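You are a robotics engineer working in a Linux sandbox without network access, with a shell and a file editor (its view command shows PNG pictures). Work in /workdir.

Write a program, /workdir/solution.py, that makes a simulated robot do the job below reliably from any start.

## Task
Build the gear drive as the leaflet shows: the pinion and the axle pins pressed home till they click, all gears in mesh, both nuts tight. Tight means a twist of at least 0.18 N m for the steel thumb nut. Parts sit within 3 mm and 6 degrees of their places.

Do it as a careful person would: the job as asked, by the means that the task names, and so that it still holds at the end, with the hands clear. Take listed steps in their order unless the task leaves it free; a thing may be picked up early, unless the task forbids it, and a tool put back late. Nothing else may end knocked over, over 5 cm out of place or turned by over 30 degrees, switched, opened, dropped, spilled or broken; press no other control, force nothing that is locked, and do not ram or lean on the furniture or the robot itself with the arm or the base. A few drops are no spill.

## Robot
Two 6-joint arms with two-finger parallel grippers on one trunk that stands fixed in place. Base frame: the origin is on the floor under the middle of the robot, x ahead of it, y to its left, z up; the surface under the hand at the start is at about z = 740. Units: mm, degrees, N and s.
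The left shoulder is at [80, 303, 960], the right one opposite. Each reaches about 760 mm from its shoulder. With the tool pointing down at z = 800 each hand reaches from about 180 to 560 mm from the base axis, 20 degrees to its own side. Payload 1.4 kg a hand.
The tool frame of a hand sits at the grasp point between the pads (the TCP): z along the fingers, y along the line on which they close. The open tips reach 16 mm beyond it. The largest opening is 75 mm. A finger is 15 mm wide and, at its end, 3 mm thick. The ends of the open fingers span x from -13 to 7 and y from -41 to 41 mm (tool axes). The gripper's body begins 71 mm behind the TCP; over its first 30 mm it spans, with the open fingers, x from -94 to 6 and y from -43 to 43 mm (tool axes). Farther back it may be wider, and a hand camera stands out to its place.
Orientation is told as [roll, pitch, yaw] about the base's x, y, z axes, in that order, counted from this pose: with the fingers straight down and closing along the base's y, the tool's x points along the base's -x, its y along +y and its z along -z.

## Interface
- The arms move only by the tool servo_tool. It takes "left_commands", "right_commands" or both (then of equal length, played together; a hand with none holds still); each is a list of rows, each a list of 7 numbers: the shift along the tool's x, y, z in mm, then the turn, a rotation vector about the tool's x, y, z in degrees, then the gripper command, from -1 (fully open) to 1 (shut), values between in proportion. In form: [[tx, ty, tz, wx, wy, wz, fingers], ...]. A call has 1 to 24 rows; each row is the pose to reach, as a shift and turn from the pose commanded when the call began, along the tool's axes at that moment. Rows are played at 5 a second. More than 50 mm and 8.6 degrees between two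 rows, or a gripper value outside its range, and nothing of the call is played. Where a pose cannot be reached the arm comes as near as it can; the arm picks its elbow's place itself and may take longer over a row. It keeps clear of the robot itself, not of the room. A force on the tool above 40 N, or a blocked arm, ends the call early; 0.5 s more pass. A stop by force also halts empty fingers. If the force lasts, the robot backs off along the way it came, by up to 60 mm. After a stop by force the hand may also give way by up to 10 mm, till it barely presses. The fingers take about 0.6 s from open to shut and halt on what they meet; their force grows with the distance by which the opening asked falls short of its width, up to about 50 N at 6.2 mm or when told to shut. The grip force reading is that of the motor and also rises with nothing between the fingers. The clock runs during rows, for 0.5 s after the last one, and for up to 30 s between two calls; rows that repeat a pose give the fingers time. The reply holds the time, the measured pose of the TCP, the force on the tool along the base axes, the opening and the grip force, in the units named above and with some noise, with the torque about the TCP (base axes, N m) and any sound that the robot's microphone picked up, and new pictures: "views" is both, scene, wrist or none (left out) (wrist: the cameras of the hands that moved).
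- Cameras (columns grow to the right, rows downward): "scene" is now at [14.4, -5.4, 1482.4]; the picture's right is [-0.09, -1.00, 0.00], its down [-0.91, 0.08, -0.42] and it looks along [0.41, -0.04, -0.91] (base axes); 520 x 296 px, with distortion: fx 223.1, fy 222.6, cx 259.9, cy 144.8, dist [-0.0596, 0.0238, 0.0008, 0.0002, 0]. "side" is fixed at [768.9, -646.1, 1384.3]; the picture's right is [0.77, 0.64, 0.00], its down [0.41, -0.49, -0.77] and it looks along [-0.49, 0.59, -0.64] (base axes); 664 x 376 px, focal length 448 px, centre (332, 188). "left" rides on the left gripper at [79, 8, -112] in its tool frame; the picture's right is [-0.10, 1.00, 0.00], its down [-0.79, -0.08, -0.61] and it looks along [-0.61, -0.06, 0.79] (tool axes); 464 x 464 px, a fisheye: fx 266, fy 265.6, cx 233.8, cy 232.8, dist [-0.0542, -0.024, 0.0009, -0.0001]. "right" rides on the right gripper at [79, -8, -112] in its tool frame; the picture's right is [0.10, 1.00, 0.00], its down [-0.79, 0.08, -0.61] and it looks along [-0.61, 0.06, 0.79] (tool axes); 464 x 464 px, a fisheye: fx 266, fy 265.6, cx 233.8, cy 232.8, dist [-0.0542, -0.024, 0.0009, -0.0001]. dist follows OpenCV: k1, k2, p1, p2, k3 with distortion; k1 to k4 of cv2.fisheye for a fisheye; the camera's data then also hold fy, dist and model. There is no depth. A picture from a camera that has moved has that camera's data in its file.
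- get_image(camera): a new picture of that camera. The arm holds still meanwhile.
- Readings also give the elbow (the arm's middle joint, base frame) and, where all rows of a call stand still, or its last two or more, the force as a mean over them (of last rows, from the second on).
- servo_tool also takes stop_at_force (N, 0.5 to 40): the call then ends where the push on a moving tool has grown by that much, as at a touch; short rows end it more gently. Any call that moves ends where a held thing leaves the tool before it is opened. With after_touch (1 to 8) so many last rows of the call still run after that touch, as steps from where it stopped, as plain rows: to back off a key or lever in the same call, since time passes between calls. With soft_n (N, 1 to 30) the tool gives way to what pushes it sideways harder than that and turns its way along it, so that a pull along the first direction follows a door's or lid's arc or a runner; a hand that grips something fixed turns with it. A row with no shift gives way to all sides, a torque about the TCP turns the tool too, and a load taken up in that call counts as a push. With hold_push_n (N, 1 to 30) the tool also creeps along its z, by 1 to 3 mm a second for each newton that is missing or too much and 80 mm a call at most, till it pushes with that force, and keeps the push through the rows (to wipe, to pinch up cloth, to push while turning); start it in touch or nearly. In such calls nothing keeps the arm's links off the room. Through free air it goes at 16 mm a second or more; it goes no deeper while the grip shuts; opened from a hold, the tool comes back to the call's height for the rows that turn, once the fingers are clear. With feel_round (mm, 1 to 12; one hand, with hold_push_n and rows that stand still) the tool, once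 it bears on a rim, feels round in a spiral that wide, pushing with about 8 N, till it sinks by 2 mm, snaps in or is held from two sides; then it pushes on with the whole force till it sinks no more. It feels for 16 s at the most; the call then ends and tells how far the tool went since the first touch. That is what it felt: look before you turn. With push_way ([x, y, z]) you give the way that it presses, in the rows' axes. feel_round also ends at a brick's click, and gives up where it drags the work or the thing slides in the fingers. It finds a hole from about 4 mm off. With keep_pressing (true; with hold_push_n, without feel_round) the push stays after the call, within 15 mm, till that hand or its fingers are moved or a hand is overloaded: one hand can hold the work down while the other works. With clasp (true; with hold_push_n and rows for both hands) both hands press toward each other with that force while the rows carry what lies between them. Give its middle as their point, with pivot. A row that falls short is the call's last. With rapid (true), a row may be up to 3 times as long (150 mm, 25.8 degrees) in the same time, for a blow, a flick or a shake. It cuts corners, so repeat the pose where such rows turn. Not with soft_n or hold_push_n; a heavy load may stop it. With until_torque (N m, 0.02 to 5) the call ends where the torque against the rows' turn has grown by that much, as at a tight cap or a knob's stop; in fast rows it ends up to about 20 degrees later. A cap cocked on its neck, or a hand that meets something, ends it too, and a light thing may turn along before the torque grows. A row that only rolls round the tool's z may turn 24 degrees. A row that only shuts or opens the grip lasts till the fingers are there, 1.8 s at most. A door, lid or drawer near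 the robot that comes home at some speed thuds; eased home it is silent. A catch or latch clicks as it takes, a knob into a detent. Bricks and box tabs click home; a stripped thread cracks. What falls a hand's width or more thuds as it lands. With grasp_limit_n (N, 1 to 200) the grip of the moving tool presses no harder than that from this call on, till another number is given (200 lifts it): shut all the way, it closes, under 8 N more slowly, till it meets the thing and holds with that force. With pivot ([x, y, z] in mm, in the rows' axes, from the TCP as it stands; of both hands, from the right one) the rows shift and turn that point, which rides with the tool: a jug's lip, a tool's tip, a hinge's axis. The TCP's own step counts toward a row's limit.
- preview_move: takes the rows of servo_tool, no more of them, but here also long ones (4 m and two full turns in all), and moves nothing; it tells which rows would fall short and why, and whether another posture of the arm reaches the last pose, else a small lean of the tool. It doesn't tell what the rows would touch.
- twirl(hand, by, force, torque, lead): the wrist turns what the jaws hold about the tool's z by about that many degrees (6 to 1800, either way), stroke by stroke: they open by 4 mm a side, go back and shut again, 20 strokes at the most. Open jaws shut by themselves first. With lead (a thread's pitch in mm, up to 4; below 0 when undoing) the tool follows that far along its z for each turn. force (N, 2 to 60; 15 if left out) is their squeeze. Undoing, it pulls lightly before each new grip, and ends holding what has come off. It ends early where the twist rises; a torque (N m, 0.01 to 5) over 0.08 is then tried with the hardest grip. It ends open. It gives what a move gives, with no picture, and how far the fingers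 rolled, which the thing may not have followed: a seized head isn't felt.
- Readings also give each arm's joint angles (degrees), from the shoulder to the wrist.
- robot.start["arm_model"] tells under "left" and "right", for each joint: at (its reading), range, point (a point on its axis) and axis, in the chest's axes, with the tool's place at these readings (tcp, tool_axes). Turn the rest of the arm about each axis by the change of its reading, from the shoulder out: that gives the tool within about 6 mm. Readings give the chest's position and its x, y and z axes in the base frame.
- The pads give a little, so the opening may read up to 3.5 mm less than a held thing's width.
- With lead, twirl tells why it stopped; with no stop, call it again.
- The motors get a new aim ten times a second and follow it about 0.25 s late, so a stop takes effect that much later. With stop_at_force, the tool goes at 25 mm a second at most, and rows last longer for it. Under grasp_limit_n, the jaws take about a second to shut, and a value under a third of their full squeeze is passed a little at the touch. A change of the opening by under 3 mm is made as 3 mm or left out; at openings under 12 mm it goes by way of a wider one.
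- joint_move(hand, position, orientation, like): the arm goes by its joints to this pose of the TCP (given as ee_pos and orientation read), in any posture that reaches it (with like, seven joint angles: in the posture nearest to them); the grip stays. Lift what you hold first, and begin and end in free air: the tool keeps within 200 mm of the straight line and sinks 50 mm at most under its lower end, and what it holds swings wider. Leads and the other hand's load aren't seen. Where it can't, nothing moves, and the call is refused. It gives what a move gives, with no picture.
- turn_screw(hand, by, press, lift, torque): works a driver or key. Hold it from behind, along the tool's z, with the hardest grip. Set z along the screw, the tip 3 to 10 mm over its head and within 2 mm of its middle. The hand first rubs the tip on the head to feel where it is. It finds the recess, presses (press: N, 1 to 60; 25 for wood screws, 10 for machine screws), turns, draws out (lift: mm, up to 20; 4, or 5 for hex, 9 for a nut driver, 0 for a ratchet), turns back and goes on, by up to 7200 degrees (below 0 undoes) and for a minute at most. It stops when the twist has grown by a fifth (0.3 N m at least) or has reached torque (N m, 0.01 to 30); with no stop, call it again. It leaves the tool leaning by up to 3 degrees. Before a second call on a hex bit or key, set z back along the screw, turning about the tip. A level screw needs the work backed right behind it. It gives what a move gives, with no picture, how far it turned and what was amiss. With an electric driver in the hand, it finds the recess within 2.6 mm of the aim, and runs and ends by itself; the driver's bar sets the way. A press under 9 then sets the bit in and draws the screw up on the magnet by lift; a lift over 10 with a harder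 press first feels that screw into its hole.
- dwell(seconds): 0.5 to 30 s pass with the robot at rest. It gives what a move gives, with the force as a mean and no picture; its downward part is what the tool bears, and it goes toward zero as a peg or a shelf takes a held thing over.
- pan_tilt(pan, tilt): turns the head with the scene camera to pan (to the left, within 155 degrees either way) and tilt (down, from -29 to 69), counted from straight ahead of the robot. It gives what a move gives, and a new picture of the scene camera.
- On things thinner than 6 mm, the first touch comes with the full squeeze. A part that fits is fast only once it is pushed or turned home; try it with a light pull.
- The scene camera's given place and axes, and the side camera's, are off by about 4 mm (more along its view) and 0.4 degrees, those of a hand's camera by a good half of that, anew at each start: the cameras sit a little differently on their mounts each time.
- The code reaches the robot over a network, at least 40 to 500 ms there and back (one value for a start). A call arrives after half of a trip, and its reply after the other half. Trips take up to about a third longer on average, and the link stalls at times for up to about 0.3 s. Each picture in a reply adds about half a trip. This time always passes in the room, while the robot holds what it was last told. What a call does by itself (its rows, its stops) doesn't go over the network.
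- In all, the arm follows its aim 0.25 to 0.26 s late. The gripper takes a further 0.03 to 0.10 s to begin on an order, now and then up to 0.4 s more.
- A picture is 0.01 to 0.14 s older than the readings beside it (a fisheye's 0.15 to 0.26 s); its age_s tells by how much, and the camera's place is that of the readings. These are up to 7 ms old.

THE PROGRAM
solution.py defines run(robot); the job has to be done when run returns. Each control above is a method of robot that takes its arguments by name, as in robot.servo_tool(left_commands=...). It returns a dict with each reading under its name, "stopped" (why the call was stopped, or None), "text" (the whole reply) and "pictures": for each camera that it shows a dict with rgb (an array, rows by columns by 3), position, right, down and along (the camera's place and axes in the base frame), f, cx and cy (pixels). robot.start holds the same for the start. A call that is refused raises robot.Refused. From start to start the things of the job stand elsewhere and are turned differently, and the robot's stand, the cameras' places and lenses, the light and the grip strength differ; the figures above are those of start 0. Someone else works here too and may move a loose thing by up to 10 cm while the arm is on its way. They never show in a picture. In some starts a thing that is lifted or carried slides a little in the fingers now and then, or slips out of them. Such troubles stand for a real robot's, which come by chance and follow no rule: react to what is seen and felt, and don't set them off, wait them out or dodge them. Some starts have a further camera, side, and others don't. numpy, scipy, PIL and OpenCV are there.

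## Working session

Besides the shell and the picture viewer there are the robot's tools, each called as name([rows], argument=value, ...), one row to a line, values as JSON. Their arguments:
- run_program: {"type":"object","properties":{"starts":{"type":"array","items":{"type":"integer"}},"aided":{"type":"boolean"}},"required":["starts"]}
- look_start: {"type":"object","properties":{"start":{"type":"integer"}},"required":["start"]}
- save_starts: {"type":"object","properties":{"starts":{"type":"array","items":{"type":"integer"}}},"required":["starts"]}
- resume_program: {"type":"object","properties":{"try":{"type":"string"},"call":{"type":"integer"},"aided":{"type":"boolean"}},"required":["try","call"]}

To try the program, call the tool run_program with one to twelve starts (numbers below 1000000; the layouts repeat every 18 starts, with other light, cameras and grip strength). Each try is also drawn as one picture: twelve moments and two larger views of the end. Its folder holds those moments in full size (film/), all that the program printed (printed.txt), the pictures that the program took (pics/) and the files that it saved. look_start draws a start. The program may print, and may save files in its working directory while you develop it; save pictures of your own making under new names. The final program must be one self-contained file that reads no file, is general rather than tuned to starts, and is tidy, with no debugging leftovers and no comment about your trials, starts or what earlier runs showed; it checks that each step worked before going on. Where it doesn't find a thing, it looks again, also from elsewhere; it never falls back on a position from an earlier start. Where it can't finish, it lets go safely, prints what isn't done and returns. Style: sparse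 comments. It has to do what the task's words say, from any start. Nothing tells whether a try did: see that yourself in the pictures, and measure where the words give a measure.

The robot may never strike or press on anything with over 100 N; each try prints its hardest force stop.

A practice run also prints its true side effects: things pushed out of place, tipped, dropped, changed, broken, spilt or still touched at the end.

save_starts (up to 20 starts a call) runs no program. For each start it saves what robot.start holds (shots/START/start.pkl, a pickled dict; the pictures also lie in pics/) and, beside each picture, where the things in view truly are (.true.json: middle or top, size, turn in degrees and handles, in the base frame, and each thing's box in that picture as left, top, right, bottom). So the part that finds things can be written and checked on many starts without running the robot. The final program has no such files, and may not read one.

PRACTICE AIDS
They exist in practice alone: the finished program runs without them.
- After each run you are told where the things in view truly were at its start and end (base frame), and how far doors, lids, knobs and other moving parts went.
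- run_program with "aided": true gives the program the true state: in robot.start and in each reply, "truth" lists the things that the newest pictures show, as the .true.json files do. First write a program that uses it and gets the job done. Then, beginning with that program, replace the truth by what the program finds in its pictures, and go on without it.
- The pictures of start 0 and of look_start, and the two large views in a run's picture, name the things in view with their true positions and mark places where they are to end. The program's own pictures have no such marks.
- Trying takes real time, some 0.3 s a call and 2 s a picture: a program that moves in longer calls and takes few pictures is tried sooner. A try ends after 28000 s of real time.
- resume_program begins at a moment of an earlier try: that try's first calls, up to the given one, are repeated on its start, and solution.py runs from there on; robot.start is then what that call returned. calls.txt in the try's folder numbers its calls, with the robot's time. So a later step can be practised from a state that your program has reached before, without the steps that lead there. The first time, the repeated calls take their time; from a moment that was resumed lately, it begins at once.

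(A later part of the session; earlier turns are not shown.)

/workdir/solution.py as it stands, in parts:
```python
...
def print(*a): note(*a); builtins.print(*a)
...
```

```bash
cd /workdir; cat src/a_geometry.py src/d_shapes.py src/f_arm.py
```

```text
"""Builds the gear drive of the leaflet.

All places are in the frame of the base plate: x along it toward the red dot,
y away from the robot, z up from the mat. Lengths are in mm, joints in degrees.
"""
from contextlib import suppress
from dataclasses import dataclass, replace
from functools import cache, cached_property, partial

import cv2
import numpy as np
from scipy.spatial.transform import Rotation

UP = np.array([0.0, 0.0, 1.0])
FINGERS_DOWN = np.diag([-1.0, 1.0, -1.0, 1.0])
PAD = np.array([0.0, 0.0, 9.0])


class Trouble(Exception):
    """A step did not work."""


# ---------------------------------------------------------------- geometry

def frame(at=(0, 0, 0), turn=(0, 0, 0)):
    """Poses from places and rotation vectors in degrees, one or many."""
    at, turn = np.broadcast_arrays(np.array(at, float), np.array(turn, float))
    pose = np.tile(np.eye(4), at.shape[:-1] + (1, 1))
    turns = Rotation.from_rotvec(np.radians(turn).reshape(-1, 3)).as_matrix()
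    pose[..., :3, :3] = turns.reshape(at.shape + (3,))
    pose[..., :3, 3] = at
    return pose


def twist(six):
    six = np.asarray(six, float)
    return frame(six[..., :3], six[..., 3:6])


def untwist(pose):
    turn = Rotation.from_matrix(pose[..., :3, :3].reshape(-1, 3, 3)).as_rotvec(degrees=True)
    return np.concatenate([pose[..., :3, 3], turn.reshape(pose.shape[:-2] + (3,))], -1)


def spin(degrees):
    return frame(turn=np.multiply.outer(degrees, UP))


def inverse(pose):
    return np.linalg.inv(pose)


def moved(pose, points):
    points = np.asarray(points, float)
    if pose.ndim == 2:
        return points @ pose[:3, :3].T + pose[:3, 3]
    return points @ pose[..., :3, :3].swapaxes(-1, -2) + pose[..., None, :3, 3]


def norm(vectors):
    return np.linalg.norm(vectors, axis=-1)


def unit(vectors):
    vectors = np.asarray(vectors, float)
    return vectors / (norm(vectors)[..., None] + 1e-12)


def radial(degrees):
    angle = np.radians(degrees)
    return np.stack([np.cos(angle), np.sin(angle), 0 * angle], -1)


def heading(pose):
    return np.degrees(np.arctan2(pose[..., 1, 0], pose[..., 0, 0]))


def lean(pose):
    return np.degrees(np.arccos(np.clip(pose[..., 2, 2], -1, 1)))


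def wrapped(degrees, period=360):
    return (degrees + period / 2) % period - period / 2


def hand_pose(at, yaw, tilt):
    """The hand with its camera behind it, looking toward yaw, and its fingers swung ahead by tilt."""
    return frame(at) @ spin(yaw) @ frame(turn=np.multiply.outer(tilt, (0, -1, 0))) @ FINGERS_DOWN


def hand_yaw(pose):
    return np.degrees(np.arctan2(-pose[..., 0, 1], pose[..., 1, 1]))


def raised(pose, height):
    return frame(np.multiply.outer(height, UP)) @ pose


def grid(*axes):
    return np.stack(np.meshgrid(*axes, indexing='ij'), -1).reshape(-1, len(axes)).astype(float)


def blocked(points, eye, cylinders):
    """Which points are hidden from the eye by upright cylinders (x, y, radius, foot, top)."""
    if not len(cylinders):
        return np.zeros(len(points), bool)
    x, y, radius, foot, top = np.asarray(cylinders, float).T
    ray = eye - points
    rise = np.where(abs(ray[:, 2:]) < 1e-6, 1e-6, ray[:, 2:])
    a, b = (foot + 0.1 - points[:, 2:]) / rise, (top - 0.1 - points[:, 2:]) / rise
    enter, leave = np.maximum(np.minimum(a, b), 0), np.minimum(np.maximum(a, b), 1)
    off, way = points[:, None, :2] - np.c_[x, y], ray[:, None, :2]
    nearest = np.clip(-(off * way).sum(2) / ((way * way).sum(2) + 1e-9), enter, leave)
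    return ((leave > enter) & (norm(off + nearest[..., None] * way) < radius - 0.1)).any(1)


# ---------------------------------------------------------------- the things

DECK = 11.6
SOCKET_TOP = 25.5
SOCKETS = (-0.28, -36.88, -73.48)
RING = 50.25
RING_TOP = 19.7
SHAFT = -14.0
STUDS = (-114.05, 114.25)
STUD_TOP = 93.6
THREAD_TOP = 85.0
THREAD_PITCH = 1.25
MAT = grid(np.arange(-400, 401, 20), np.arange(-180, 191, 20), [0])
MAT = MAT[(abs(MAT[:, 0]) > 150) | (abs(MAT[:, 1]) > 65)]

# Log of red and of blue over green, less that of the mat.
TINTS = {LIGHT: (-0.125, 0.17), GREY: (-0.125, 0.17), DARK: (-0.11, 0.15, -0.4), RED: (0.42, 0.12),
         YELLOW: (0, -0.5), ORANGE: (0.32, -0.36), BLUE: (-0.31, 0.39), WOOD: (0.11, -0.17)}


@dataclass
class Grip:
    """Where a part is held: the fingertips stay above floor and first open by spare beyond its width."""
    width: float
    floor: float
    spare: float = 10
    yaws: tuple = tuple(range(0, 360, 15))
    cost: float = 0
    ahead: float = 0

    def hand(self, yaw, tilt):
        angle = np.radians(tilt)
        height = self.floor + 7 * (abs(np.cos(angle)) + abs(np.sin(angle)))
        return hand_pose(np.multiply.outer(height, UP) + (self.ahead, 0, 0), yaw, tilt) @ frame(-PAD)


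class Shape:
    """What all things have: rest is the height at which they wait, feet the points that meet their mates."""
    keyed, teeth, rest = False, 0, 0
    feet = [(0, 0, 0)]


class Plate(Shape):
    name = 'base plate'
    cylinders = ([(x, 0, 8.8, DECK, SOCKET_TOP) for x in SOCKETS] + [(x, 0, 4, DECK, STUD_TOP) for x in STUDS])

    def edges(self, eye, coarse):
        rows = [arc((114.3, -28, DECK), 4.6, RED)]
        for s in (-1, 1):
            rows += [line((-118, 44.87 * s, DECK), (118, 44.87 * s, DECK), (0, s, 0), PALE, 3),
                     line((130 * s, -33, DECK), (130 * s, 33, DECK), (s, 0, 0), PALE, 3)]
        for k, corner in enumerate([(118, 33), (-118, 33), (-118, -33), (118, -33)]):
            rows.append(arc((*corner, DECK), 12, PALE, 90 * k, 90 * k + 90, 2.5))
        rims = [arc((x, 0, SOCKET_TOP - 0.1), 8.8, GREY, gap=1.5) for x in SOCKETS]
        rims += [arc((RING, 0, RING_TOP), radius, GREY, 52, 308, 2) for radius in (30.73, 25.3)]
        rims[-1][:, 6:9] *= -1
        rims = np.vstack(rims)
        if coarse:
            rows.append(rims[~facing(rims, eye)])
        else:
            rows += [top_rim(rims, eye)] + [arc((x, 0, SOCKET_TOP - 0.1), 4.25, DARK, gap=1.5) for x in SOCKETS]
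        edges = np.vstack(rows)
        return edges[~blocked(edges[:, :3], eye, self.cylinders)]


class Round(Shape):
    """A part that stands on its axis, as levels of (radius, foot, top, teeth).

    Its badge is a ring (inner radius, outer radius, heights) that shows its colour from above.
    """
    turns = np.arange(-90, 90, 0.5)

    def __init__(self, name, step, bore, levels, badge, *grips):
        self.name, self.step, self.bore, self.levels, self.badge = name, step, bore, levels, badge
        self.grips = grips
        self.height = levels[-1][2]
        self.teeth = levels[0][3]
        self.cylinders = [(0, 0, radius, foot, top) for radius, foot, top, _ in levels]
        self.solid = [(0, 0, radius - 3.7 * (teeth > 0), foot, top) for radius, foot, top, teeth in levels]

    def edges(self, eye, coarse):
        rows, crease = [], ANY if norm(eye) < 180 and self is not PINION else LIGHT
        for radius, foot, top, teeth in self.levels:
            if teeth == 10 and (coarse or norm(eye) > 220 if foot else coarse and norm(eye) < 180):
                continue
            if teeth and not coarse:
                rows.append(cog(teeth, radius, foot, top, eye, LIGHT if foot else self.step))
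            else:
                rows.append(drum((0, 0), radius - 1.8 * (teeth > 0), foot, top, eye, self.step, crease))
        if self.bore:
            rows.append(arc((0, 0, self.height), self.bore, DARK, gap=0.8))
        edges = np.vstack(rows)
        edges = edges[~blocked(edges[:, :3], eye, self.solid)]
        before_itself = blocked(edges[:, :3], 2 * edges[:, :3] - eye, self.solid)
        edges[before_itself & (edges[:, 9:] == self.step).all(1), 9:] = ANY
        return edges[edges[:, 9:].any(1)] if coarse else edges

    def marks(self):
        """Points that tell its turn, each with the colour by which it stands out."""
        rows = [np.zeros((0, 6))]
        for radius, foot, top, teeth in self.levels:
            for k in range(2 * teeth):
                colour = LIGHT if foot else np.add(LIGHT, self.step) / 2
                sign = (-1) ** (k + (teeth > 10))
                rows.append(np.r_[(radius - 1.6) * radial(k * 180 / teeth) + top * UP, sign * np.array(colour)])
        return np.vstack(rows)


class Nut(Round):
    """Its wall mirrors the room, so only its top shows."""

    def edges(self, eye, coarse):
        return np.vstack([arc((0, 0, self.height), self.levels[-1][0], GREY if coarse else ANY),
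                          arc((0, 0, self.height), self.bore, ANY, gap=0.8)])


class Pin(Round):
    """A polished pin with a chamfered top, with or without the wooden holder in which it stands."""

    def edges(self, eye, coarse):
        radius, foot, top, _ = self.levels[-1]
        rows = [arc((0, 0, top), 2.85, GREY if coarse else ANY, gap=0.5)]
        if foot:
            holder = drum((0, 0), self.levels[0][0], 0, foot, eye, WOOD)
            rows += [holder[facing(holder, eye) <= (holder[:, 2] == foot)], arc((0, 0, foot), 4.3, -np.array(WOOD))]
        elif not coarse:
            rows.append(flanks((0, 0), radius, 2, top - 2, eye, ANY)[::2])
        edges = np.vstack(rows)
        return edges[(edges[:, 2] == top) | ~blocked(edges[:, :3], eye, self.solid)]


class Motor(Shape):
    """Its x axis points to the terminal block."""
    name, step, keyed, height, badge = 'motor', RED, True, 36, (19, 25, 20.3)
    turns = np.arange(0, 360, 3)
    grips = [Grip(67.2, 10, 7.8, (0, 180)), Grip(5.7, 24, cost=60, ahead=SHAFT)]
    cylinders = [(0, 0, 24.5, 0, 20.3), (SHAFT, 0, 2.85, 20, 36), (0, 27.5, 6, 19.6, 20.5), (0, -27.5, 6, 19.6, 20.5)]
    cylinders += [(x, y, radius, 4, top) for x, radius, top in ((26, 7, 19.8), (34, 6.5, 19.2), (43, 4.5, 13))
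                  for y in (-6, 6)]

    def edges(self, eye, coarse):
        rim = drum((0, 0), 24.57, 3, 20.3, eye, RED)
        side = abs(np.degrees(np.arctan2(rim[:, 1], rim[:, 0])))
        rows = [rim[(side > 36) & (abs(side - 90) > 22) & (rim[:, 2] > 3)], arc((0, 0, 20.7), 19.57, -np.array(RED)),
                line((40, -11.9, 19.26), (40, 11.9, 19.26), (1, 0, 0), LIGHT, 1.2)]
        for s in (-1, 1):
            rows += [line((24, 13.52 * s, 19.9), (30, 13.52 * s, 19.9), (0, s, 0), LIGHT, 1.2),
                     line((31, 11.9 * s, 19.26), (40, 11.9 * s, 19.26), (0, s, 0), LIGHT, 1.2),
                     outline(s * np.array([(8, 24), (4.3, 33.6), (-4.3, 33.6), (-8, 24)]), 20.6, ANY, 1.5)]
        if not coarse:
            rows += [arc((SHAFT, 0, 36), 2.85, LIGHT), arc((SHAFT, 0, 22.4), 5.27, TEAL)]
        edges = np.vstack(rows)
        return edges[~blocked(edges[:, :3], eye, self.cylinders[:2])]

    def marks(self):
        block = [(x, y, 19.5, *np.add(LIGHT, GREY)) for x in (28, 33, 38) for y in (-8, 0, 8)]
        return np.array(block + [(SHAFT + x, y, 22.4, *TEAL) for x, y, _ in 4 * radial(np.arange(0, 360, 45))])


class Bar(Shape):
    """Its x axis points to the red dot."""
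    name, step, keyed, height = 'bridge bar', GREY, True, 6
    turns = np.array([0, 180])
    feet = [(x, 0, 0) for x in STUDS]
    cylinders = [(x, 0, 11.3, 0, 6) for x in np.linspace(-117, 117, 24)]

    def __init__(self, rest):
        self.rest, self.grips = rest, [Grip(22.4, max(-4, 2.2 - rest), 12, (0, 180))]

    def edges(self, eye, coarse):
        corners = [(128.3, -11.25), (128.3, 11.25), (-128.3, 11.25), (-128.3, -11.25), (128.3, -11.25)]
        rows = [outline(corners, 6, GREY if coarse else ANY, 2.5), arc((92.2, 0, 6), 4.7, RED)]
        return np.vstack(rows + [arc((x, 0, 6), 4.27, ANY) for x in STUDS + SOCKETS])

    def marks(self):
        return np.array([(92.2 + x, y, 6, *RED) for x, y, _ in 2.5 * radial(np.arange(0, 360, 45))])


MOTOR = Motor()
BAR = Bar(12.2)
PINION = Round('pinion', LIGHT, 0, [(11.5, 0, 10.8, 10), (6.9, 10.8, 19, 0)], (0, 9, 14), Grip(13.8, 11.8, 7))
PIN = Pin('axle pin', GREY, 0, [(4, 0, 69, 0)], (0, 3, 69), Grip(8, 46))
STOOD_PIN = Pin('axle pin', WOOD, 0, [(11.17, 0, 13, 0), (4, 13, 69, 0)], (5, 11, 13), Grip(8, 46))
HOLDER = Round('pin holder', WOOD, 4.3, [(11.17, 0, 13, 0)], (5, 11, 13))
SPACERS = [Round(f'{colour} spacer', step, 4.27, [(6.95, 0, height, 0)], (0, 7, height - 3),
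                 Grip(13.9, max(3.5, height - 18)), Grip(13.9, height - 7, 7, cost=15))
           for colour, step, height in (('yellow', YELLOW, 12), ('orange', ORANGE, 20), ('blue', BLUE, 28))]
GEARS = [Round(f'{colour} gear', step, 4, [(27.4, 0, 5.8, 26), (11.2, 5.8, 15, 10), (6.9, 15, height, 0)],
               (8, 26, 6), Grip(13.8, floor, 7))
         for colour, step, height, floor in (('yellow', YELLOW, 32, 17.5), ('orange', ORANGE, 24, 15.8))]
GEARS.append(Round('blue gear', BLUE, 3.95, [(27.25, 0, 6, 26), (15.72, 15.3, 16, 0)], (8, 26, 6), Grip(31.4, 7.2)))
SLEEVE = Round('sleeve', DARK, 4.55, [(7.7, 0, 59, 0)], (0, 7.7, 3, 30, 57), Grip(15.4, 35))
NUT = Nut('thumb nut', GREY, 4.1, [(8, 0, 4.6, 0), (13.66, 4.6, 11.5, 0)], (5, 13.5, 12), Grip(27, 3))
STAND = Round('wooden ring', WOOD, 0, [(17, 0, 13, 0)], (9, 15, 10))
PARTS = [MOTOR, BAR, *GEARS, *SPACERS, NUT, PINION, STOOD_PIN, SLEEVE, PIN, Bar(0)]
KIT = {shape.name: 1 for shape in PARTS} | {NUT.name: 2, PIN.name: 3, SLEEVE.name: 2}


# ---------------------------------------------------------------- moving an arm

RUN_UP = np.array([0.7, 1.0, 1.0, 1.3, 1.3, 1.3])
STIFFNESS = np.radians([80, 80, 80, 15, 10, 10])
FRICTION_PER_LOAD = np.array([0, 0.1, 0, 0, 0, 0])
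WIND_UP = np.array([0.09, 0.06, 0.02, 0.10, 0.16, 0.17])


class Arm:
    """Moves a hand by its joints, allowing for their friction."""

    def __init__(self, robot, side):
        self.robot, self.side = robot, side
        self.chain = Chain(robot.start['arm_model'][side], np.array(robot.start['chest position']))
        self.heard = ''
        self.take(robot.start)
        self.grip = -1.0
        self.lags = np.array([[-0.55, -0.55, -0.55, -0.7, -0.85, -0.7], [0.55, 0.4, 0.5, 0.9, 0.85, 0.7]])
        self.mount = inverse(self.chain.read(self.joints)) @ View(robot.start['pictures'][side]).pose
        self.mount_cov = np.diag([1.5, 1.5, 2.5, 0.2, 0.2, 0.2]) ** 2
        self.held = None

    @property
    def pose(self):
        return self.chain.pose(self.joints)

    def take(self, reply, aim=None):
        """Reads a reply. The links trail the motors by a part of what the motors trail their aim."""
        def value(name):
            return np.array(reply[f'{self.side}_{name}'], float)

        turn = Rotation.from_euler('xyz', value('orientation'), degrees=True).as_rotvec(degrees=True)
        reading = frame(value('ee_pos'), turn) @ FINGERS_DOWN
        self.motors = self.chain.solve(reading, value('joint angles')[self.chain.turning], true=False)[0]
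        self.aim = self.motors if aim is None else np.array(aim, float)
        self.joints = self.motors - WIND_UP * (self.aim - self.motors)
        self.joints[0] -= 0.14 * np.tanh((self.aim - self.motors)[0] / 0.2)
        self.opening = float(value('opening'))
        force = value('mean force' if f'{self.side}_mean force' in reply else 'ft_force')
        self.force = self.chain.stand[:3, :3] @ force
        self.torque = self.chain.stand[:3, :3] @ value('torque')
        self.reply = reply
        self.heard += str(reply.get('heard', ''))

    def jump(self, joints):
        """A move by the joints, after which the commanded pose is known again."""
        pose = self.chain.read(joints)
        like = np.zeros(7)
        like[self.chain.turning] = joints
        angles = Rotation.from_matrix((pose @ FINGERS_DOWN)[:3, :3]).as_euler('xyz', degrees=True)
        with suppress(self.robot.Refused):
            self.take(self.robot.joint_move(hand=self.side, position=pose[:3, 3].tolist(),
                                            orientation=angles.tolist(), like=like.tolist()), joints)

    def play(self, commands, opening=None, hold=2, look=False, **options):
        """Commands these joints, a row each; long steps are divided."""
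        if opening is not None:
            self.grip = float(np.clip(1 - opening / 37.5, -1, 1))
        low, high = self.chain.limits.T
        path = [self.aim]
        for goal in np.clip(np.reshape(commands, (-1, 6)), low + 0.5, high - 0.5):
            step = untwist(inverse(self.chain.read(path[-1])) @ self.chain.read(goal))
            count = int(max(norm(step[:3]) / 42, norm(step[3:]) / 7.5, abs(goal - path[-1]).max() / 9)) + 1
            path += list(np.linspace(path[-1], goal, count + 1)[1:])
        path = path[1:] + [path[-1]] * hold
        for part in np.array_split(path, -(-len(path) // 24)):
            path = path[len(part):]
            rows = untwist(inverse(self.chain.read(self.aim)) @ self.chain.read(part))
            if look and not path:
                options['views'] = 'wrist'
            commands = {f'{self.side}_commands': np.c_[rows, np.full(len(rows), self.grip)].tolist()}
            self.take(self.robot.servo_tool(**commands, **options), part[-1])
            remarks = [key for key in self.reply if 'out of reach' in key]
            if self.reply['stopped'] or remarks:
                why = self.reply['stopped'] or remarks[0]
                self.take(self.reply)
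                self.jump(self.motors)
                raise Trouble(f'the {self.side} arm was stopped: {why}')

    def lag(self, joints, ways):
        """How far the aims must lead the joints to keep them moving these ways."""
        return (np.where(ways > 0, self.lags[1], self.lags[0])
                + ways * FRICTION_PER_LOAD * abs(self.chain.loads(joints)))

    def follow(self, path, learn=False, **options):
        """Leads each joint along the path by its lag; a joint that is to rest is led by less."""
        path = np.reshape(path, (-1, 6))
        steps = np.diff(np.vstack([self.joints, path]), axis=0)
        idle = abs(path - self.joints).max(0) < 0.2
        ways, commands = np.where(self.aim > self.joints, 1, -1), []
        for joints, step in zip(path, steps):
            ways = np.where(idle | (abs(step) < 0.01), ways, np.sign(step))
            lag = self.lag(joints, ways)
            commands.append(np.where(idle, self.joints + 0.55 * lag, joints + lag))
        self.play(commands, **options)
        if learn:
            for i in np.flatnonzero(~idle):
                self.lags[int(ways[i] > 0), i] += 0.5 * np.clip(path[-1, i] - self.joints[i], -0.5, 0.5)

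    def rest(self, **options):
        self.follow([self.joints], **options)

    def straight(self, goal, pace):
        """Joints along a straight line to a pose, slower toward its end."""
        start = self.pose
        shift = goal[:3, 3] - start[:3, 3]
        turn = untwist(goal @ inverse(start))[3:]
        length = max(norm(shift), 4 * norm(turn), 1)
        left = [0.0]
        while left[-1] < length:
            left.append(left[-1] + min(pace, 1.2 + 0.3 * left[-1]))
        shares = 1 - np.array(left[-2::-1]) / left[-1]
        poses = frame(turn=np.outer(shares, turn)) @ start
        poses[:, :3, 3] = start[:3, 3] + np.outer(shares, shift)
        path, solved = self.chain.solve(poses, self.joints)
        if not solved.all():
            raise Trouble(f'the {self.side} arm cannot follow a straight line there')
        return path

    def glide(self, goal, pace=8, **options):
        self.follow(self.straight(goal, pace), **options)

    def sinking(self, joints):
        """How the joints turn while the hand sinks by a millimetre."""
        return np.linalg.solve(self.chain.jacobian(joints), [0, 0, -1, 0, 0, 0])

    def run_up(self, joints):
        """A short, slow path to these joints that loads them the way a descent will."""
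        sink = self.sinking(joints)
        ways = np.where(abs(sink) > 0.015, np.sign(sink), np.where(self.aim > self.joints, 1, -1))
        back = ways * np.maximum(RUN_UP, 8 * abs(sink))
        return joints - np.outer([1, *np.linspace(1, 0, 8)], back)

    def joints_for(self, goal):
        joints, solved = self.chain.solve(goal, self.joints)
        if not solved:
            raise Trouble(f'the {self.side} arm does not reach there')
        return joints

    def miss(self, goal):
        """How far the held part's foot, or else the pads, are from where they should be."""
        points = moved(self.held.pose, self.held.shape.feet) if self.held else [PAD]
        misses = moved(goal, points) - moved(self.pose, points)
        return misses[norm(misses[:, :2]).argmax()]

    def settle(self, goal, tolerance, **options):
        """Runs up to a pose till the hand is within tolerance of it sideways."""
        for attempt in range(4):
            self.follow(self.run_up(self.joints_for(goal)), learn=True, hold=1, **options)
            if norm(self.miss(goal)[:2]) < tolerance * (1 + attempt / 3):
                break

    def press(self, goal, force):
        """Aims each joint beyond the pose by as much as a push straight down takes of it."""
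        joints = self.joints_for(goal)
        jacobian = self.chain.jacobian(joints)
        push = -force * UP
        torques = (push @ np.degrees(jacobian[:3]) + np.cross(goal[:3, :3] @ PAD, push) @ jacobian[3:]) / 1000
        lead = self.lag(joints, np.sign(torques)) * np.minimum(1, abs(torques) / 0.3)
        self.play(np.linspace(self.aim, joints + lead + torques / STIFFNESS * (1 + WIND_UP), 5)[1:], hold=3)

    def view(self):
        """The hand camera's picture of the last call, or a new one."""
        if self.side not in self.reply.get('pictures', {}):
            self.rest(look=True, hold=1)
        view = View(self.reply['pictures'][self.side])
        self.chain.loosen(self.joints)
        view.pose, view.mount, view.opening = self.pose @ self.mount, self.mount, self.opening
        if self.held:
            view.held = [(self.held.pose, self.held.shape.cylinders)]
        view.balance(MAT)
        return view

    def fit_mount(self, view):
        """Finds the camera's place on the hand from the open fingers."""
        view.mount = None
        found = fit(view, lambda eye, coarse: finger_edges(self.opening),
                    lambda values: inverse(self.mount @ twist(values)), self.mount_cov, reach=8)
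        if found.share > 0.5:
            self.mount, self.mount_cov = self.mount @ twist(found.values), found.cov
        view.pose, view.mount = self.pose @ self.mount, self.mount
        return found.share > 0.5
```

```bash
cd /workdir; cat src/g_room.py src/h_find.py src/i_bench.py
```

```text
# ---------------------------------------------------------------- keeping clear

def box_points(low, high, gap):
    axes = [np.linspace(a, b, int(np.ceil((b - a) / gap)) + 1) for a, b in zip(low, high)]
    points = grid(*axes)
    return points[((points == low) | (points == high)).any(1)]


@cache
def hand_points(opening):
    """Points on the fingers, the gripper's body, the camera and the wrist."""
    points = [box_points((-94, -43, -101), (6, 43, -71), 15), box_points((70, -20, -136), (101, 20, -105), 11),
              box_points((-80, -36, -240), (-8, 36, -120), 36), box_points((0, -10, -126), (70, 10, -116), 20)]
    for depth in np.r_[0:40:5, 40:88:8]:
        inner, outer = opening / 2, opening / 2 + finger_thickness(depth)
        ring = box_points((finger_back(depth), inner, 0), (7, outer, 0), 5 + depth / 12)
        ring = ring[(ring[:, 0] == 7) | (ring[:, 1] == inner) | (ring[:, 1] == outer)] + (16 - depth) * UP
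        points += [ring, ring * (1, -1, 1)]
    return np.vstack(points)


def box_gap(points, low, high):
    outside = np.maximum(low - points, points - high)
    return norm(np.maximum(outside, 0)) + np.minimum(outside.max(-1), 0)


def cylinder_gap(points, cylinders):
    x, y, radius, foot, top = np.asarray(cylinders, float).T
    side = np.hypot(points[..., :1] - x, points[..., 1:2] - y) - radius
    end = np.maximum(foot - points[..., 2:], points[..., 2:] - top)
    return (np.hypot(np.maximum(side, 0), np.maximum(end, 0)) + np.minimum(np.maximum(side, end), 0)).min(-1)


def room_gap(points, robot):
    """Room between points and the plate, the leaflet, the robot's plinth and its arms' feet."""
    x, y, z = np.moveaxis(points, -1, 0)
    leaflet = np.maximum(0.86 * (245 - y) + 0.51 * z, abs(x) - 215)
    in_robot = moved(inverse(robot), points)
    return np.minimum.reduce([box_gap(points, (-142, -57, -5), (142, 57, DECK)), leaflet - 10,
                              box_gap(in_robot, (-80, -410, 786), (156, 410, 857)) - 4,
                              cylinder_gap(in_robot, [(60, side, 70, 857, 1020) for side in (-300, 300)])])


def extent(shape):
    x, y, radius, _, top = np.asarray(shape.cylinders, float).T
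    return np.hypot(np.hypot(x, y) + radius, top).max()


def surface(shape):
    return np.vstack([(x, y, z) + radius * radial(np.arange(0, 360, 30))
                      for x, y, radius, foot, top in shape.cylinders for z in (foot, top)])


# ---------------------------------------------------------------- finding things

def find_plate(view, table):
    """The plate's pose in the robot's frame, from a picture of the head's camera."""
    pace = 4.0
    xs, ys = np.arange(60, 800, pace), np.arange(-500, 500, pace)
    points = moved(inverse(view.pose), grid(xs, ys, [table + DECK])).reshape(len(xs), len(ys), 3)
    top = sample(view.blurred(0.7), view.pixels(points))
    top /= np.median(top, (0, 1)) / MAT_COLOUR
    best = (0, None)
    for yaw in range(0, 360, 4):
        cells = grid(np.arange(-42, 43) * pace, np.arange(-42, 43) * pace, [0])
        x, y, _ = moved(spin(-yaw), cells).T
        model = np.where(((abs(x) < 130) & (abs(y) < 45))[:, None], (225, 195, 135), MAT_COLOUR)
        grey = (abs(np.hypot(x - RING, y) - 28) < 3.5) & (x < RING + 20)
        model[grey | (np.hypot(x[:, None] - SOCKETS, y[:, None]).min(1) < 9)] = 120
        mask = ((abs(x) < 160) & (abs(y) < 80)).reshape(85, 85)
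        model = (model.reshape(85, 85, 3) - model[mask.ravel()].mean(0)) * mask[..., None]
        match = cv2.matchTemplate(top, model.astype(np.float32), cv2.TM_CCORR)
        inside = mask.astype(np.float32)
        sums = np.dstack([cv2.matchTemplate(top[..., k], inside, cv2.TM_CCORR) for k in range(3)])
        spread = cv2.matchTemplate((top ** 2).sum(2), inside, cv2.TM_CCORR) - (sums ** 2).sum(2) / mask.sum()
        _, score, _, (j, i) = cv2.minMaxLoc(match / np.sqrt(np.maximum(spread, 1e5) * (model ** 2).sum()))
        if score > best[0]:
            best = (score, frame((xs[i + 42], ys[j + 42], table), yaw * UP))
    score, rough = best
    if score < 0.55:
        return None
    found = fit(view, Plate().edges, lambda values: inverse(view.pose) @ rough @ twist(values),
                np.diag([8, 8, 15, 0.05, 0.05, 3]) ** 2, reach=4)
    return rough @ twist(found.values) if found.share > 0.4 else None


CELL = 2.0
CELLS = np.arange(-470, 471, CELL), np.arange(-240, 241, CELL)


def from_above(views, tint, height):
    """A map of how well the pictures show this tint at this height, and of where they show anything."""
    total = weight = np.float32(1e-12)
    for view in views:
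        points = np.float32(moved(inverse(view.pose), grid(*CELLS, [height])))
        pixels = np.clip(view.pixels(points), 0, view.size - 1)
        nearness = sample(view.clear, pixels) * (100 / norm(points)) ** 4
        total, weight = total + nearness * sample(view.likeness(tint), pixels), weight + nearness
    seen = weight > 1e-4
    return [np.float32(image).reshape(len(CELLS[0]), -1) for image in (seen * total / weight, seen)]


def contrast(like, seen, inside, outside):
    """The mean likeness under one mask less that under another, at every place."""
    means = []
    for mask in (inside, outside):
        sums = [cv2.filter2D(image, -1, np.float32(mask / mask.sum())) for image in (like, seen)]
        means.append(sums[0] / np.maximum(sums[1], 0.75))
    return means[0] - means[1]


def candidates(shape, views):
    """Poses on the mat at which the colours suggest this shape, each with its score."""
    reach = 70 if isinstance(shape, Bar) else int(shape.badge[1] / CELL) + 5
    cells = CELL * grid(*2 * [np.arange(-reach, reach + 1)], [0]).reshape(2 * reach + 1, -1, 3)
    if isinstance(shape, Bar):
        maps, yaws = from_above(views, TINTS[shape.step], shape.rest + shape.height), np.arange(0, 180, 4)
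        beyond = [(abs(moved(spin(-yaw), cells)) - (128, 11, 99)).max(-1) for yaw in yaws]
        scores = np.array([contrast(*maps, out < 0, (out > 2) & (out < 10)) for out in beyond])
    else:
        inner, outer, *heights = shape.badge
        yaws, radii = [0], norm(cells)
        masks = (radii >= inner) & (radii <= outer), abs(radii - outer - 6) <= 2.5
        scores = np.mean([[contrast(*from_above(views, TINTS[shape.step], z), *masks)] for z in heights], 0)
    best = scores.max(0)
    peaks = np.argwhere((best == cv2.dilate(best, np.ones((9, 9)))) & (best > 0.15))
    found = [(best[i, j], frame((CELLS[0][i], CELLS[1][j], shape.rest), yaws[scores[:, i, j].argmax()] * UP))
             for i, j in peaks]
    return sorted(found, key=lambda pair: -pair[0])


def best_turn(view, shape, pose):
    """The turn about its axis at which the part's marks stand out most; pose is in the camera's frame."""
    marks, turns = shape.marks(), shape.turns
    points = moved(pose @ spin(turns), marks[:, :3])
    seen = sample(view.clear, view.pixels(points))
    if shape.teeth:
        local = moved(spin(turns), marks[:, :3]).reshape(-1, 3)
        seen *= ~blocked(local, inverse(pose)[:3, 3], shape.solid).reshape(seen.shape)
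    colours = np.log(sample(view.blurred(0.7), view.pixels(points)) + 8)
    score = 0
    for level in np.unique(marks[:, 2]) if shape.teeth else [marks[:, 2]]:
        weight = (seen * (marks[:, 2] == level))[..., None]
        mean = (weight * colours).sum((0, 1)) / (weight.sum() + 1e-6)
        score = score + (weight * (colours - mean) * marks[:, 3:]).sum((1, 2))
    return turns[np.argmax(score)]


def measure(view, shape, model, pose, spread, pivot=np.eye(4), fresh=False):
    """Fits a part that is expected at pose in the camera's frame, give or take spread about its pivot."""
    def place(values):
        return pose @ pivot @ twist(values) @ inverse(pivot)

    def refine(start, reach):
        turn = spin(best_turn(view, shape, place(start)) if shape.teeth or fresh and shape.keyed else 0)
        found = fit(view, model, lambda values: place(values) @ turn, cov, start, reach)
        return place(found.values) @ turn, found

    cov = np.diag(spread) ** 2
    if shape.teeth:
        tries = [refine(fit(view, lambda eye, coarse: model(eye, True), place, cov).values, 2.5)]
    else:
        tries = [refine(np.zeros(6), None)]
    if tries[0][1].share < 0.62 and not fresh:
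        wide = 0.7 * np.diag(spread)[np.array(spread) * (1, 1, 1, 0, 0, 0) > 0.9]
        tries += [refine(start, 2.5) for start in np.vstack([np.zeros(6), wide, -wide])]
    return max(tries, key=lambda pair: pair[1].hits.sum())


# ---------------------------------------------------------------- the workplace

HOME = np.array([-35, -8, 104, 76, 90, 0.0])
SURE = 0.45


@dataclass(eq=False)
class Thing:
    shape: object
    pose: np.ndarray
    fixed: bool = False
    lost: bool = False

    def gap(self, points):
        return cylinder_gap(moved(inverse(self.pose), points.reshape(-1, 3)), self.shape.cylinders).reshape(points.shape[:-1])


class Bench:
    """Both arms and what is known of the things before them."""

    def __init__(self, robot):
        self.robot = robot
        self.arms = [Arm(robot, 'left'), Arm(robot, 'right')]
        self.plate = Thing(Plate(), np.eye(4), True)
        self.things = []
        self.wanted = dict(KIT)
        self.random = np.random.default_rng(0)
        self.failures = 0

    def gap(self, arm, poses, opening, without=(), load=None):
        """The least room round the hand in each of these poses, the mat aside."""
        points = hand_points(round(opening))
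        if load:
            points = np.vstack([points, moved(load.pose, surface(load.shape))])
        points = moved(np.reshape(poses, (-1, 4, 4)), points)
        gaps = room_gap(points, twist(arm.chain.errors[:6]) @ arm.chain.stand)
        for thing in [self.plate] + self.things:
            if thing not in without:
                near = (norm(points - thing.pose[:3, 3]) < extent(thing.shape) + 25)
                gaps[near] = np.minimum(gaps[near], thing.gap(points[near]))
        return gaps.min(1, initial=25)

    def lowest(self, arm, poses, opening=None):
        points = hand_points(round(arm.opening if opening is None else opening))
        if arm.held:
            points = np.vstack([points, moved(arm.held.pose, surface(arm.held.shape))])
        return moved(poses, points)[..., 2].min(-1)

    def way_up(self, arm, joints, floor):
        """Joints that lift the hand and its load above floor, straight up as far as that goes."""
        path, pose = [joints], arm.chain.pose(joints)
        heights = np.arange(20, floor - self.lowest(arm, pose) + 20, 20)
        if len(heights):
            for higher, solved in zip(*arm.chain.solve(raised(pose, heights), joints)):
                if not (solved and higher[2] > 28):
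                    break
                path.append(higher)
        while self.lowest(arm, arm.chain.pose(path[-1])) < floor - 1 and len(path) < 30:
            path.append(np.minimum(path[-1] + (0, -3, 0, 3, 0, 0), arm.chain.limits[:, 1] - 3))
        return path

    def travel(self, arm, goal, settle=False, **options):
        """Moves to these joints over everything that stands in the way."""
        ending = arm.run_up(goal) if settle else [goal]
        opening = max(arm.opening, options.get('opening') or 0)
        for floor in (80, 115, 160, 210):
            up, down = self.way_up(arm, arm.joints, floor), self.way_up(arm, ending[0], floor)
            count = int(abs(down[-1] - up[-1]).max() / 1.5) + 2
            across = arm.chain.pose(np.linspace(up[-1], down[-1], count))
            if min(self.gap(arm, across, opening, load=arm.held).min(), self.lowest(arm, across).min()) > 16:
                break
        else:
            raise Trouble(f'there is no free way for the {arm.side} arm')
        shares = (1 - np.cos(np.linspace(0, np.pi, count // 4 + 2)[1:, None])) / 2
        arm.follow(up[1:] + list(up[-1] + shares * (down[-1] - up[-1])) + down[-2::-1] + list(ending[1:]),
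                   learn=settle, **options)

    def park(self, arm):
        if abs(arm.joints - HOME).max() > 5:
            self.travel(arm, HOME, hold=0)
            arm.jump(HOME)

    def use(self, arm):
        for other in self.arms:
            if other is not arm:
                self.park(other)

    def unhidden(self, thing, edges, eye):
        """The edges of a thing that no other thing hides."""
        for other in [self.plate] + self.things:
            if other is not thing and not other.lost:
                to_other = inverse(other.pose) @ thing.pose
                wider = np.array(other.shape.cylinders, float) + (0, 0, 1, 0, 0.5)
                edges = edges[~blocked(moved(to_other, edges[:, :3]), moved(to_other, eye), wider)]
        return edges

    def sight_plate(self, arm, view):
        """Corrects the arm's model by where the picture shows the plate."""
        cov = arm.chain.doubt(arm.joints, arm.mount)[1]
        vague = np.trace(cov[:3, :3]) > 30
        for attempt in range(8 if vague else 1):
            start = self.random.multivariate_normal(np.zeros(6), cov) if attempt else None
            found = fit(view, lambda eye, coarse: self.unhidden(self.plate, Plate().edges(eye, coarse), eye),
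                        lambda values: inverse(view.pose @ twist(values)), cov, start)
            if found.share > 0.65 and found.hits.sum() > (120 if vague else 40):
                arm.chain.learn(arm.joints, arm.mount, found.values, found.cov)
                view.pose = arm.pose @ arm.mount
                return True
        return False

    def showing(self, view, thing):
        """The share of a thing's edges that a picture can show."""
        pose = inverse(view.pose) @ thing.pose
        edges = thing.shape.edges(inverse(pose)[:3, 3], True)
        free = self.unhidden(thing, edges, inverse(pose)[:3, 3])
        return view.shows(moved(pose, free[:, :3])).sum() / len(edges)

    def sight(self, view, thing, spread, fresh=False):
        """Where the picture shows a standing thing, and how well it fits there."""
        pose, found = measure(view, thing.shape,
                              lambda eye, coarse: self.unhidden(thing, thing.shape.edges(eye, coarse), eye),
                              inverse(view.pose) @ thing.pose, spread, fresh=fresh)
        return view.pose @ pose, found

    def confirm(self, views, thing, fresh=False):
        """Checks a loose thing in its best picture and corrects its pose. Gives the share of edges found."""
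        ranks = [(self.showing(view, thing), norm(view.pose[:3, 3] - thing.pose[:3, 3]), view) for view in views]
        showing, distance, view = max(ranks, key=lambda rank: rank[0] ** 2 / rank[1])
        if showing < 0.55 or distance > 480:
            return None
        pose, found = self.sight(view, thing, (3, 3, 0.7, 0.2, 0.2, 3), fresh)
        if found.share > SURE:
            thing.pose = frame((*pose[:2, 3], thing.pose[2, 3]), heading(pose) * UP)
        return found.share

    def update(self, views, near=np.inf):
        """Checks the loose things in these pictures, and searches them for what is missing."""
        for thing in self.things:
            if not thing.fixed and min(norm(view.pose[:3, 3] - thing.pose[:3, 3]) for view in views) < near:
                share = self.confirm(views, thing)
                thing.lost = thing.lost if share is None else share < SURE
        for shape in PARTS:
            count = self.wanted[shape.name]
            missing = count - len(self.loose(shape))
            if missing <= 0:
                continue
            finds = []
            for score, pose in [pair for pair in candidates(shape, views) if self.vacant(pair[1][:3, 3])][:missing + 3]:
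                thing = Thing(shape, pose)
                share = self.confirm(views, thing, fresh=True) or 0
                if share > SURE and score * share > 0.22:
                    finds.append((score * share, thing))
            for _, thing in sorted(finds, key=lambda pair: -pair[0]):
                if len(self.loose(shape)) < count and self.vacant(thing.pose[:3, 3]):
                    lost = [other for other in self.things if other.shape.name == shape.name and other.lost]
                    if lost:
                        self.things.remove(min(lost, key=lambda other: norm(other.pose[:3, 3] - thing.pose[:3, 3])))
                    self.things.append(thing)

    def loose(self, shape):
        return [thing for thing in self.things if thing.shape.name == shape.name and not (thing.fixed or thing.lost)]

    def vacant(self, place):
        column = np.array([(*place[:2], z) for z in (3, 14)])
        return ((abs(place[0]) > 133 or abs(place[1]) > 48)
                and all(thing.lost or thing.gap(column).min() > 3 for thing in self.things))

    def viewpoints(self, arm, spots, tilts, height):
        """Joints from which the hand's camera sees one of these spots."""
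        options = grid(range(len(spots)), np.arange(0, 360, 20), tilts)
        poses = hand_pose((0, 0, height), options[:, 1], options[:, 2])
        eyes, ways = moved(poses, arm.mount[None, :3, 3])[:, 0], poses[:, :3, :3] @ (-0.26, 0, 0.97)
        seen = eyes - ways * eyes[:, 2:] / ways[:, 2:]
        poses[:, :2, 3] = np.array(spots, float)[options[:, 0].astype(int), :2] - seen[:, :2]
        joints, good = arm.chain.reach(poses)
        good[good] = (self.gap(arm, poses[good], 75) > 20) & (self.lowest(arm, poses[good], 75) > height - 45)
        return joints[good], options[good]

    def find_stand(self):
        for arm in self.arms:
            arm.jump(HOME)
        for pan, tilt in ((0, 60), (15, 55), (-15, 55), (0, 45), (0, 68)):
            plate = find_plate(View(self.robot.pan_tilt(pan=pan, tilt=tilt)['pictures']['scene']), 745)
            if plate is not None:
                for arm in self.arms:
                    arm.chain.stand = inverse(plate)
                return
        raise Trouble('the base plate is not to be seen')

    def calibrate(self, arm):
        """Looks at the plate from the postures in which the arm's model is least sure."""
        self.use(arm)
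        seen = 0
        for attempt in range(12):
            if seen < 2:
                joints, options = self.viewpoints(arm, [(0, 0)], (10, 25), 170)
                order = np.argsort(abs(wrapped(options[:, 1] - 90)) + abs(joints[:, 5]) / 2 + options[:, 2])
                goal = joints[order[attempt % len(order)]]
            else:
                joints, _ = self.viewpoints(arm, [(-50, 0), (50, 0)], (-15, 0, 20, 40), 135)
                goal = max(joints, key=lambda q: np.linalg.slogdet(arm.chain.doubt(q, arm.mount)[1])[1])
            self.travel(arm, goal, look=True, opening=75)
            view = arm.view()
            if attempt < 3:
                arm.fit_mount(view)
            seen += self.sight_plate(arm, view)
            if seen == 8:
                return
        if seen < 4:
            raise Trouble(f'the {arm.side} camera does not find the plate')
```

```bash
cd /workdir; ls runs | tail -8; mkdir -p /tmp/t && cd /tmp/t && python3 -c "
import importlib.util
s=importlib.util.spec_from_file_location('solution','/workdir/solution.py');m=importlib.util.module_from_spec(s)
import sys; sys.modules['solution']=m
s.loader.exec_module(m);print('ok',m.run)"; df -h /workdir | tail -1; du -sh /workdir/runs; free -m; ps aux | head -20
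```

```text
019_start9
020_start9
021_start9
022_start9
023_start0
023_start4
023_start5
023_start9
ok <function run at 0x7f57680f2200>
/dev/vda        252G  2.6G   79G   4% /
1.2G	/workdir/runs
               total        used        free      shared  buff/cache   available
Mem:            3984         372        3565          13         267        3612
Swap:              0           0           0
USER       PID %CPU %MEM    VSZ   RSS TTY      STAT START   TIME COMMAND
root         1  0.2  0.3  65588 13440 ?        S<Ll 16:42   0:50 /process_api --firecracker-init --addr 0.0.0.0:2024 --max-ws-buffer-size 32768 --block-local-connections --log-vsock-port 5002 --control-vsock-port 5001 --listen-vsock-port 2024 --tcp-readiness-only --auth-required
root         2  0.0  0.0      0     0 ?        S    16:42   0:00 [kthreadd]
root         3  0.0  0.0      0     0 ?        S    16:42   0:00 [pool_workqueue_release]
root         4  0.0  0.0      0     0 ?        I<   16:42   0:00 [kworker/R-rcu_gp]
root         5  0.0  0.0      0     0 ?        I<   16:42   0:00 [kworker/R-sync_wq]
root         6  0.0  0.0      0     0 ?        I<   16:42   0:00 [kworker/R-kvfree_rcu_reclaim]
root         7  0.0  0.0      0     0 ?        I<   16:42   0:00 [kworker/R-slub_flushwq]
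root         8  0.0  0.0      0     0 ?        I<   16:42   0:00 [kworker/R-netns]
root        10  0.0  0.0      0     0 ?        I<   16:42   0:00 [kworker/0:0H-kblockd]
root        13  0.0  0.0      0     0 ?        I<   16:42   0:00 [kworker/R-mm_percpu_wq]
root        14  0.0  0.0      0     0 ?        S    16:42   0:00 [ksoftirqd/0]
root        15  0.0  0.0      0     0 ?        I    16:42   0:01 [rcu_preempt]
root        16  0.0  0.0      0     0 ?        S    16:42   0:00 [rcu_exp_par_gp_kthread_worker/0]
root        17  0.0  0.0      0     0 ?        S    16:42   0:00 [rcu_exp_gp_kthread_worker]
root        18  0.0  0.0      0     0 ?        S    16:42   0:00 [migration/0]
root        19  0.0  0.0      0     0 ?        I<   16:42   0:00 [kworker/R-vmap_drain]
root        20  0.0  0.0      0     0 ?        I<   16:42   0:00 [kworker/R-vmap_drain_helpers]
root        21  0.0  0.0      0     0 ?        S    16:42   0:00 [cpuhp/0]
root        22  0.0  0.0      0     0 ?        S    16:42   0:00 [cpuhp/1]
```

```bash
cd /workdir; ls -la runs/023_start0 runs/023_start4; head -30 runs/023_start0/* 2>/dev/null | cut -c1-200 | head -60
```

```text
runs/023_start0:
total 332
drwxr-xr-x  4 agent agent  4096 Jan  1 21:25 .
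drwxr-xr-x 37 agent agent  4096 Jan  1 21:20 ..
drwxr-xr-x  2 agent agent 12288 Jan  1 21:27 .link
-rw-r--r--  1 agent agent 42720 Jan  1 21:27 log.txt
drwxr-xr-x  2 agent agent  4096 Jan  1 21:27 pics
-rw-r--r--  1 agent agent     0 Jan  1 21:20 printed.txt
-rw-r--r--  1 agent agent 91473 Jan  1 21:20 solution.py
-rw-r--r--  1 agent agent 25297 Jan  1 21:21 state0.pkl
-rw-r--r--  1 agent agent 25200 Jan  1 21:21 state1.pkl
-rw-r--r--  1 agent agent 25200 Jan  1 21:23 state2.pkl
-rw-r--r--  1 agent agent 25369 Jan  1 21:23 state3.pkl
-rw-r--r--  1 agent agent 25538 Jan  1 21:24 state4.pkl
-rw-r--r--  1 agent agent 25708 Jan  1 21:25 state5.pkl

runs/023_start4:
total 344
drwxr-xr-x  4 agent agent  4096 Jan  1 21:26 .
drwxr-xr-x 37 agent agent  4096 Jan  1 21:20 ..
drwxr-xr-x  2 agent agent 12288 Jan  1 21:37 .link
-rw-r--r--  1 agent agent 24819 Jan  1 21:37 log.txt
drwxr-xr-x  2 agent agent  4096 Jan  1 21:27 pics
-rw-r--r--  1 agent agent     0 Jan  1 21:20 printed.txt
-rw-r--r--  1 agent agent 91473 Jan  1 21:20 solution.py
-rw-r--r--  1 agent agent 25297 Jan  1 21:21 state0.pkl
-rw-r--r--  1 agent agent 25197 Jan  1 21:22 state1.pkl
-rw-r--r--  1 agent agent 25198 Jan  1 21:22 state2.pkl
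-rw-r--r--  1 agent agent 25370 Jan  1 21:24 state3.pkl
-rw-r--r--  1 agent agent 25539 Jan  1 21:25 state4.pkl
-rw-r--r--  1 agent agent 25708 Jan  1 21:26 state5.pkl
-rw-r--r--  1 agent agent 25709 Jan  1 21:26 state6.pkl
==> runs/023_start0/log.txt <==
     fit v-1 find_plate  433/530 [ 0.56  2.05  0.28 -0.   -0.    2.18] sd [0.48 1.26 2.83 0.05 0.05 0.24]
     fit v0 fit_mount  111/116 [ 1.61  0.26  2.68 -0.08  0.08 -0.05] sd [0.49 0.42 0.48 0.17 0.18 0.12]
     fit v0 sight_plate  513/526 [10.04  1.41  4.52  0.49 -1.38  3.2 ] sd [0.93 1.21 0.55 0.26 0.17 0.09]
     fit v1 fit_mount  109/116 [-0.02 -0.12  0.07 -0.05  0.   -0.02] sd [0.47 0.36 0.34 0.15 0.17 0.09]
     fit v1 sight_plate  517/522 [-0.03 -0.01  0.16  0.02  0.06  0.01] sd [0.75 0.87 0.41 0.18 0.13 0.1 ]
     fit v2 fit_mount  104/116 [-0.02 -0.03  0.01 -0.01  0.01 -0.02] sd [0.45 0.32 0.28 0.14 0.17 0.08]
     fit v2 sight_plate  393/421 [-0.94  1.12 -0.9  -0.47 -0.05  0.62] sd [0.93 0.83 0.67 0.12 0.1  0.27]
     fit v3 sight_plate  513/529 [ 1.48 -1.28  1.44 -0.05 -0.34 -0.19] sd [0.64 1.1  0.51 0.27 0.13 0.07]
     fit v4 sight_plate  504/528 [-0.6  -0.74  0.82  0.18 -0.13  0.09] sd [0.62 0.8  0.51 0.13 0.1  0.12]
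     fit v5 sight_plate  485/523 [1.02 0.57 0.16 0.04 0.02 0.25] sd [0.57 0.74 0.46 0.14 0.1  0.13]
     fit v6 sight_plate  481/523 [ 0.5  -0.01  0.54  0.12  0.01  0.  ] sd [0.58 0.62 0.43 0.13 0.11 0.07]
     fit v7 sight_plate  493/529 [ 0.27 -0.15  0.28  0.    0.01  0.1 ] sd [0.61 0.6  0.43 0.15 0.13 0.07]
     fit v8 sight_plate  352/363 [ 0.1  -0.15 -0.09  0.07  0.06  0.02] sd [0.65 0.54 0.42 0.08 0.1  0.09]
     fit v9 sight_plate  46/49 [ 0.18 -0.21  0.12  0.23  0.08  0.  ] sd [0.75 0.89 0.65 0.13 0.11 0.13]
     fit v10 sight_plate  467/504 [-0.17  0.43  0.04 -0.06 -0.02 -0.  ] sd [0.66 0.6  0.79 0.12 0.1  0.11]
     fit v11 sight_plate  490/507 [ 0.07  0.19 -0.05 -0.04  0.02  0.01] sd [0.51 0.4  0.48 0.08 0.08 0.1 ]
     fit v12 fit_mount  108/116 [ 1.07 -0.78 -3.51 -0.    0.05 -0.08] sd [0.5  0.45 0.52 0.17 0.18 0.12]
     fit v12 sight_plate  519/525 [ 8.37 -4.74 -0.77 -4.43  1.29  0.54] sd [1.   1.29 0.56 0.27 0.18 0.1 ]
     fit v13 fit_mount  108/116 [-0.03  0.   -0.17 -0.04  0.01 -0.02] sd [0.48 0.38 0.37 0.16 0.17 0.1 ]
     fit v13 sight_plate  497/518 [-0.16 -0.78  0.    0.49  0.   -0.02] sd [0.85 1.01 0.46 0.21 0.15 0.11]
     fit v14 fit_mount  91/116 [-0.01  0.01 -0.05 -0.01  0.   -0.01] sd [0.47 0.34 0.31 0.15 0.17 0.09]
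     fit v14 sight_plate  396/447 [-0.43  3.83 -1.37 -0.31 -0.94 -1.56] sd [1.04 0.76 0.68 0.12 0.11 0.3 ]
     fit v15 sight_plate  482/493 [-1.95  1.71  4.98 -0.66 -0.15 -0.29] sd [1.14 0.86 0.59 0.22 0.24 0.12]
     fit v16 sight_plate  487/527 [-0.95 -2.36 -0.96  0.49  0.05 -0.08] sd [0.64 0.69 0.43 0.14 0.12 0.09]
     fit v17 sight_plate  517/529 [-1.31  0.3   0.85  0.13  0.25  0.02] sd [0.81 0.72 0.49 0.18 0.17 0.09]
     fit v18 sight_plate  507/527 [ 0.68 -0.36  0.57 -0.01  0.04  0.04] sd [0.6  0.82 0.45 0.2  0.12 0.07]
     fit v19 sight_plate  493/528 [ 0.58 -0.87 -0.4   0.16 -0.08  0.02] sd [0.58 0.57 0.36 0.1  0.1  0.12]
     fit v20 sight_plate  451/479 [ 0.24 -0.17  0.08  0.12  0.11  0.05] sd [0.58 0.72 0.41 0.11 0.09 0.09]
     fit v21 sight_plate  370/381 [ 0.24 -0.63 -0.27  0.14  0.06 -0.07] sd [0.77 0.75 0.7  0.14 0.12 0.09]
     fit v22 sight_plate  145/147 [-0.13 -0.06  0.09 -0.01 -0.03 -0.  ] sd [0.59 0.54 0.8  0.14 0.12 0.11]

==> runs/023_start0/pics <==

==> runs/023_start0/printed.txt <==

==> runs/023_start0/solution.py <==
"""Builds the gear drive of the leaflet.

All places are in the frame of the base plate: x along it toward the red dot,
y away from the robot, z up from the mat. Lengths are in mm, joints in degrees.
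"""
from contextlib import suppress
from dataclasses import dataclass, replace
from functools import cache, cached_property, partial

import cv2
import numpy as np
from scipy.spatial.transform import Rotation

UP = np.array([0.0, 0.0, 1.0])
FINGERS_DOWN = np.diag([-1.0, 1.0, -1.0, 1.0])
PAD = np.array([0.0, 0.0, 9.0])


class Trouble(Exception):
    """A step did not work."""


# ---------------------------------------------------------------- geometry
```

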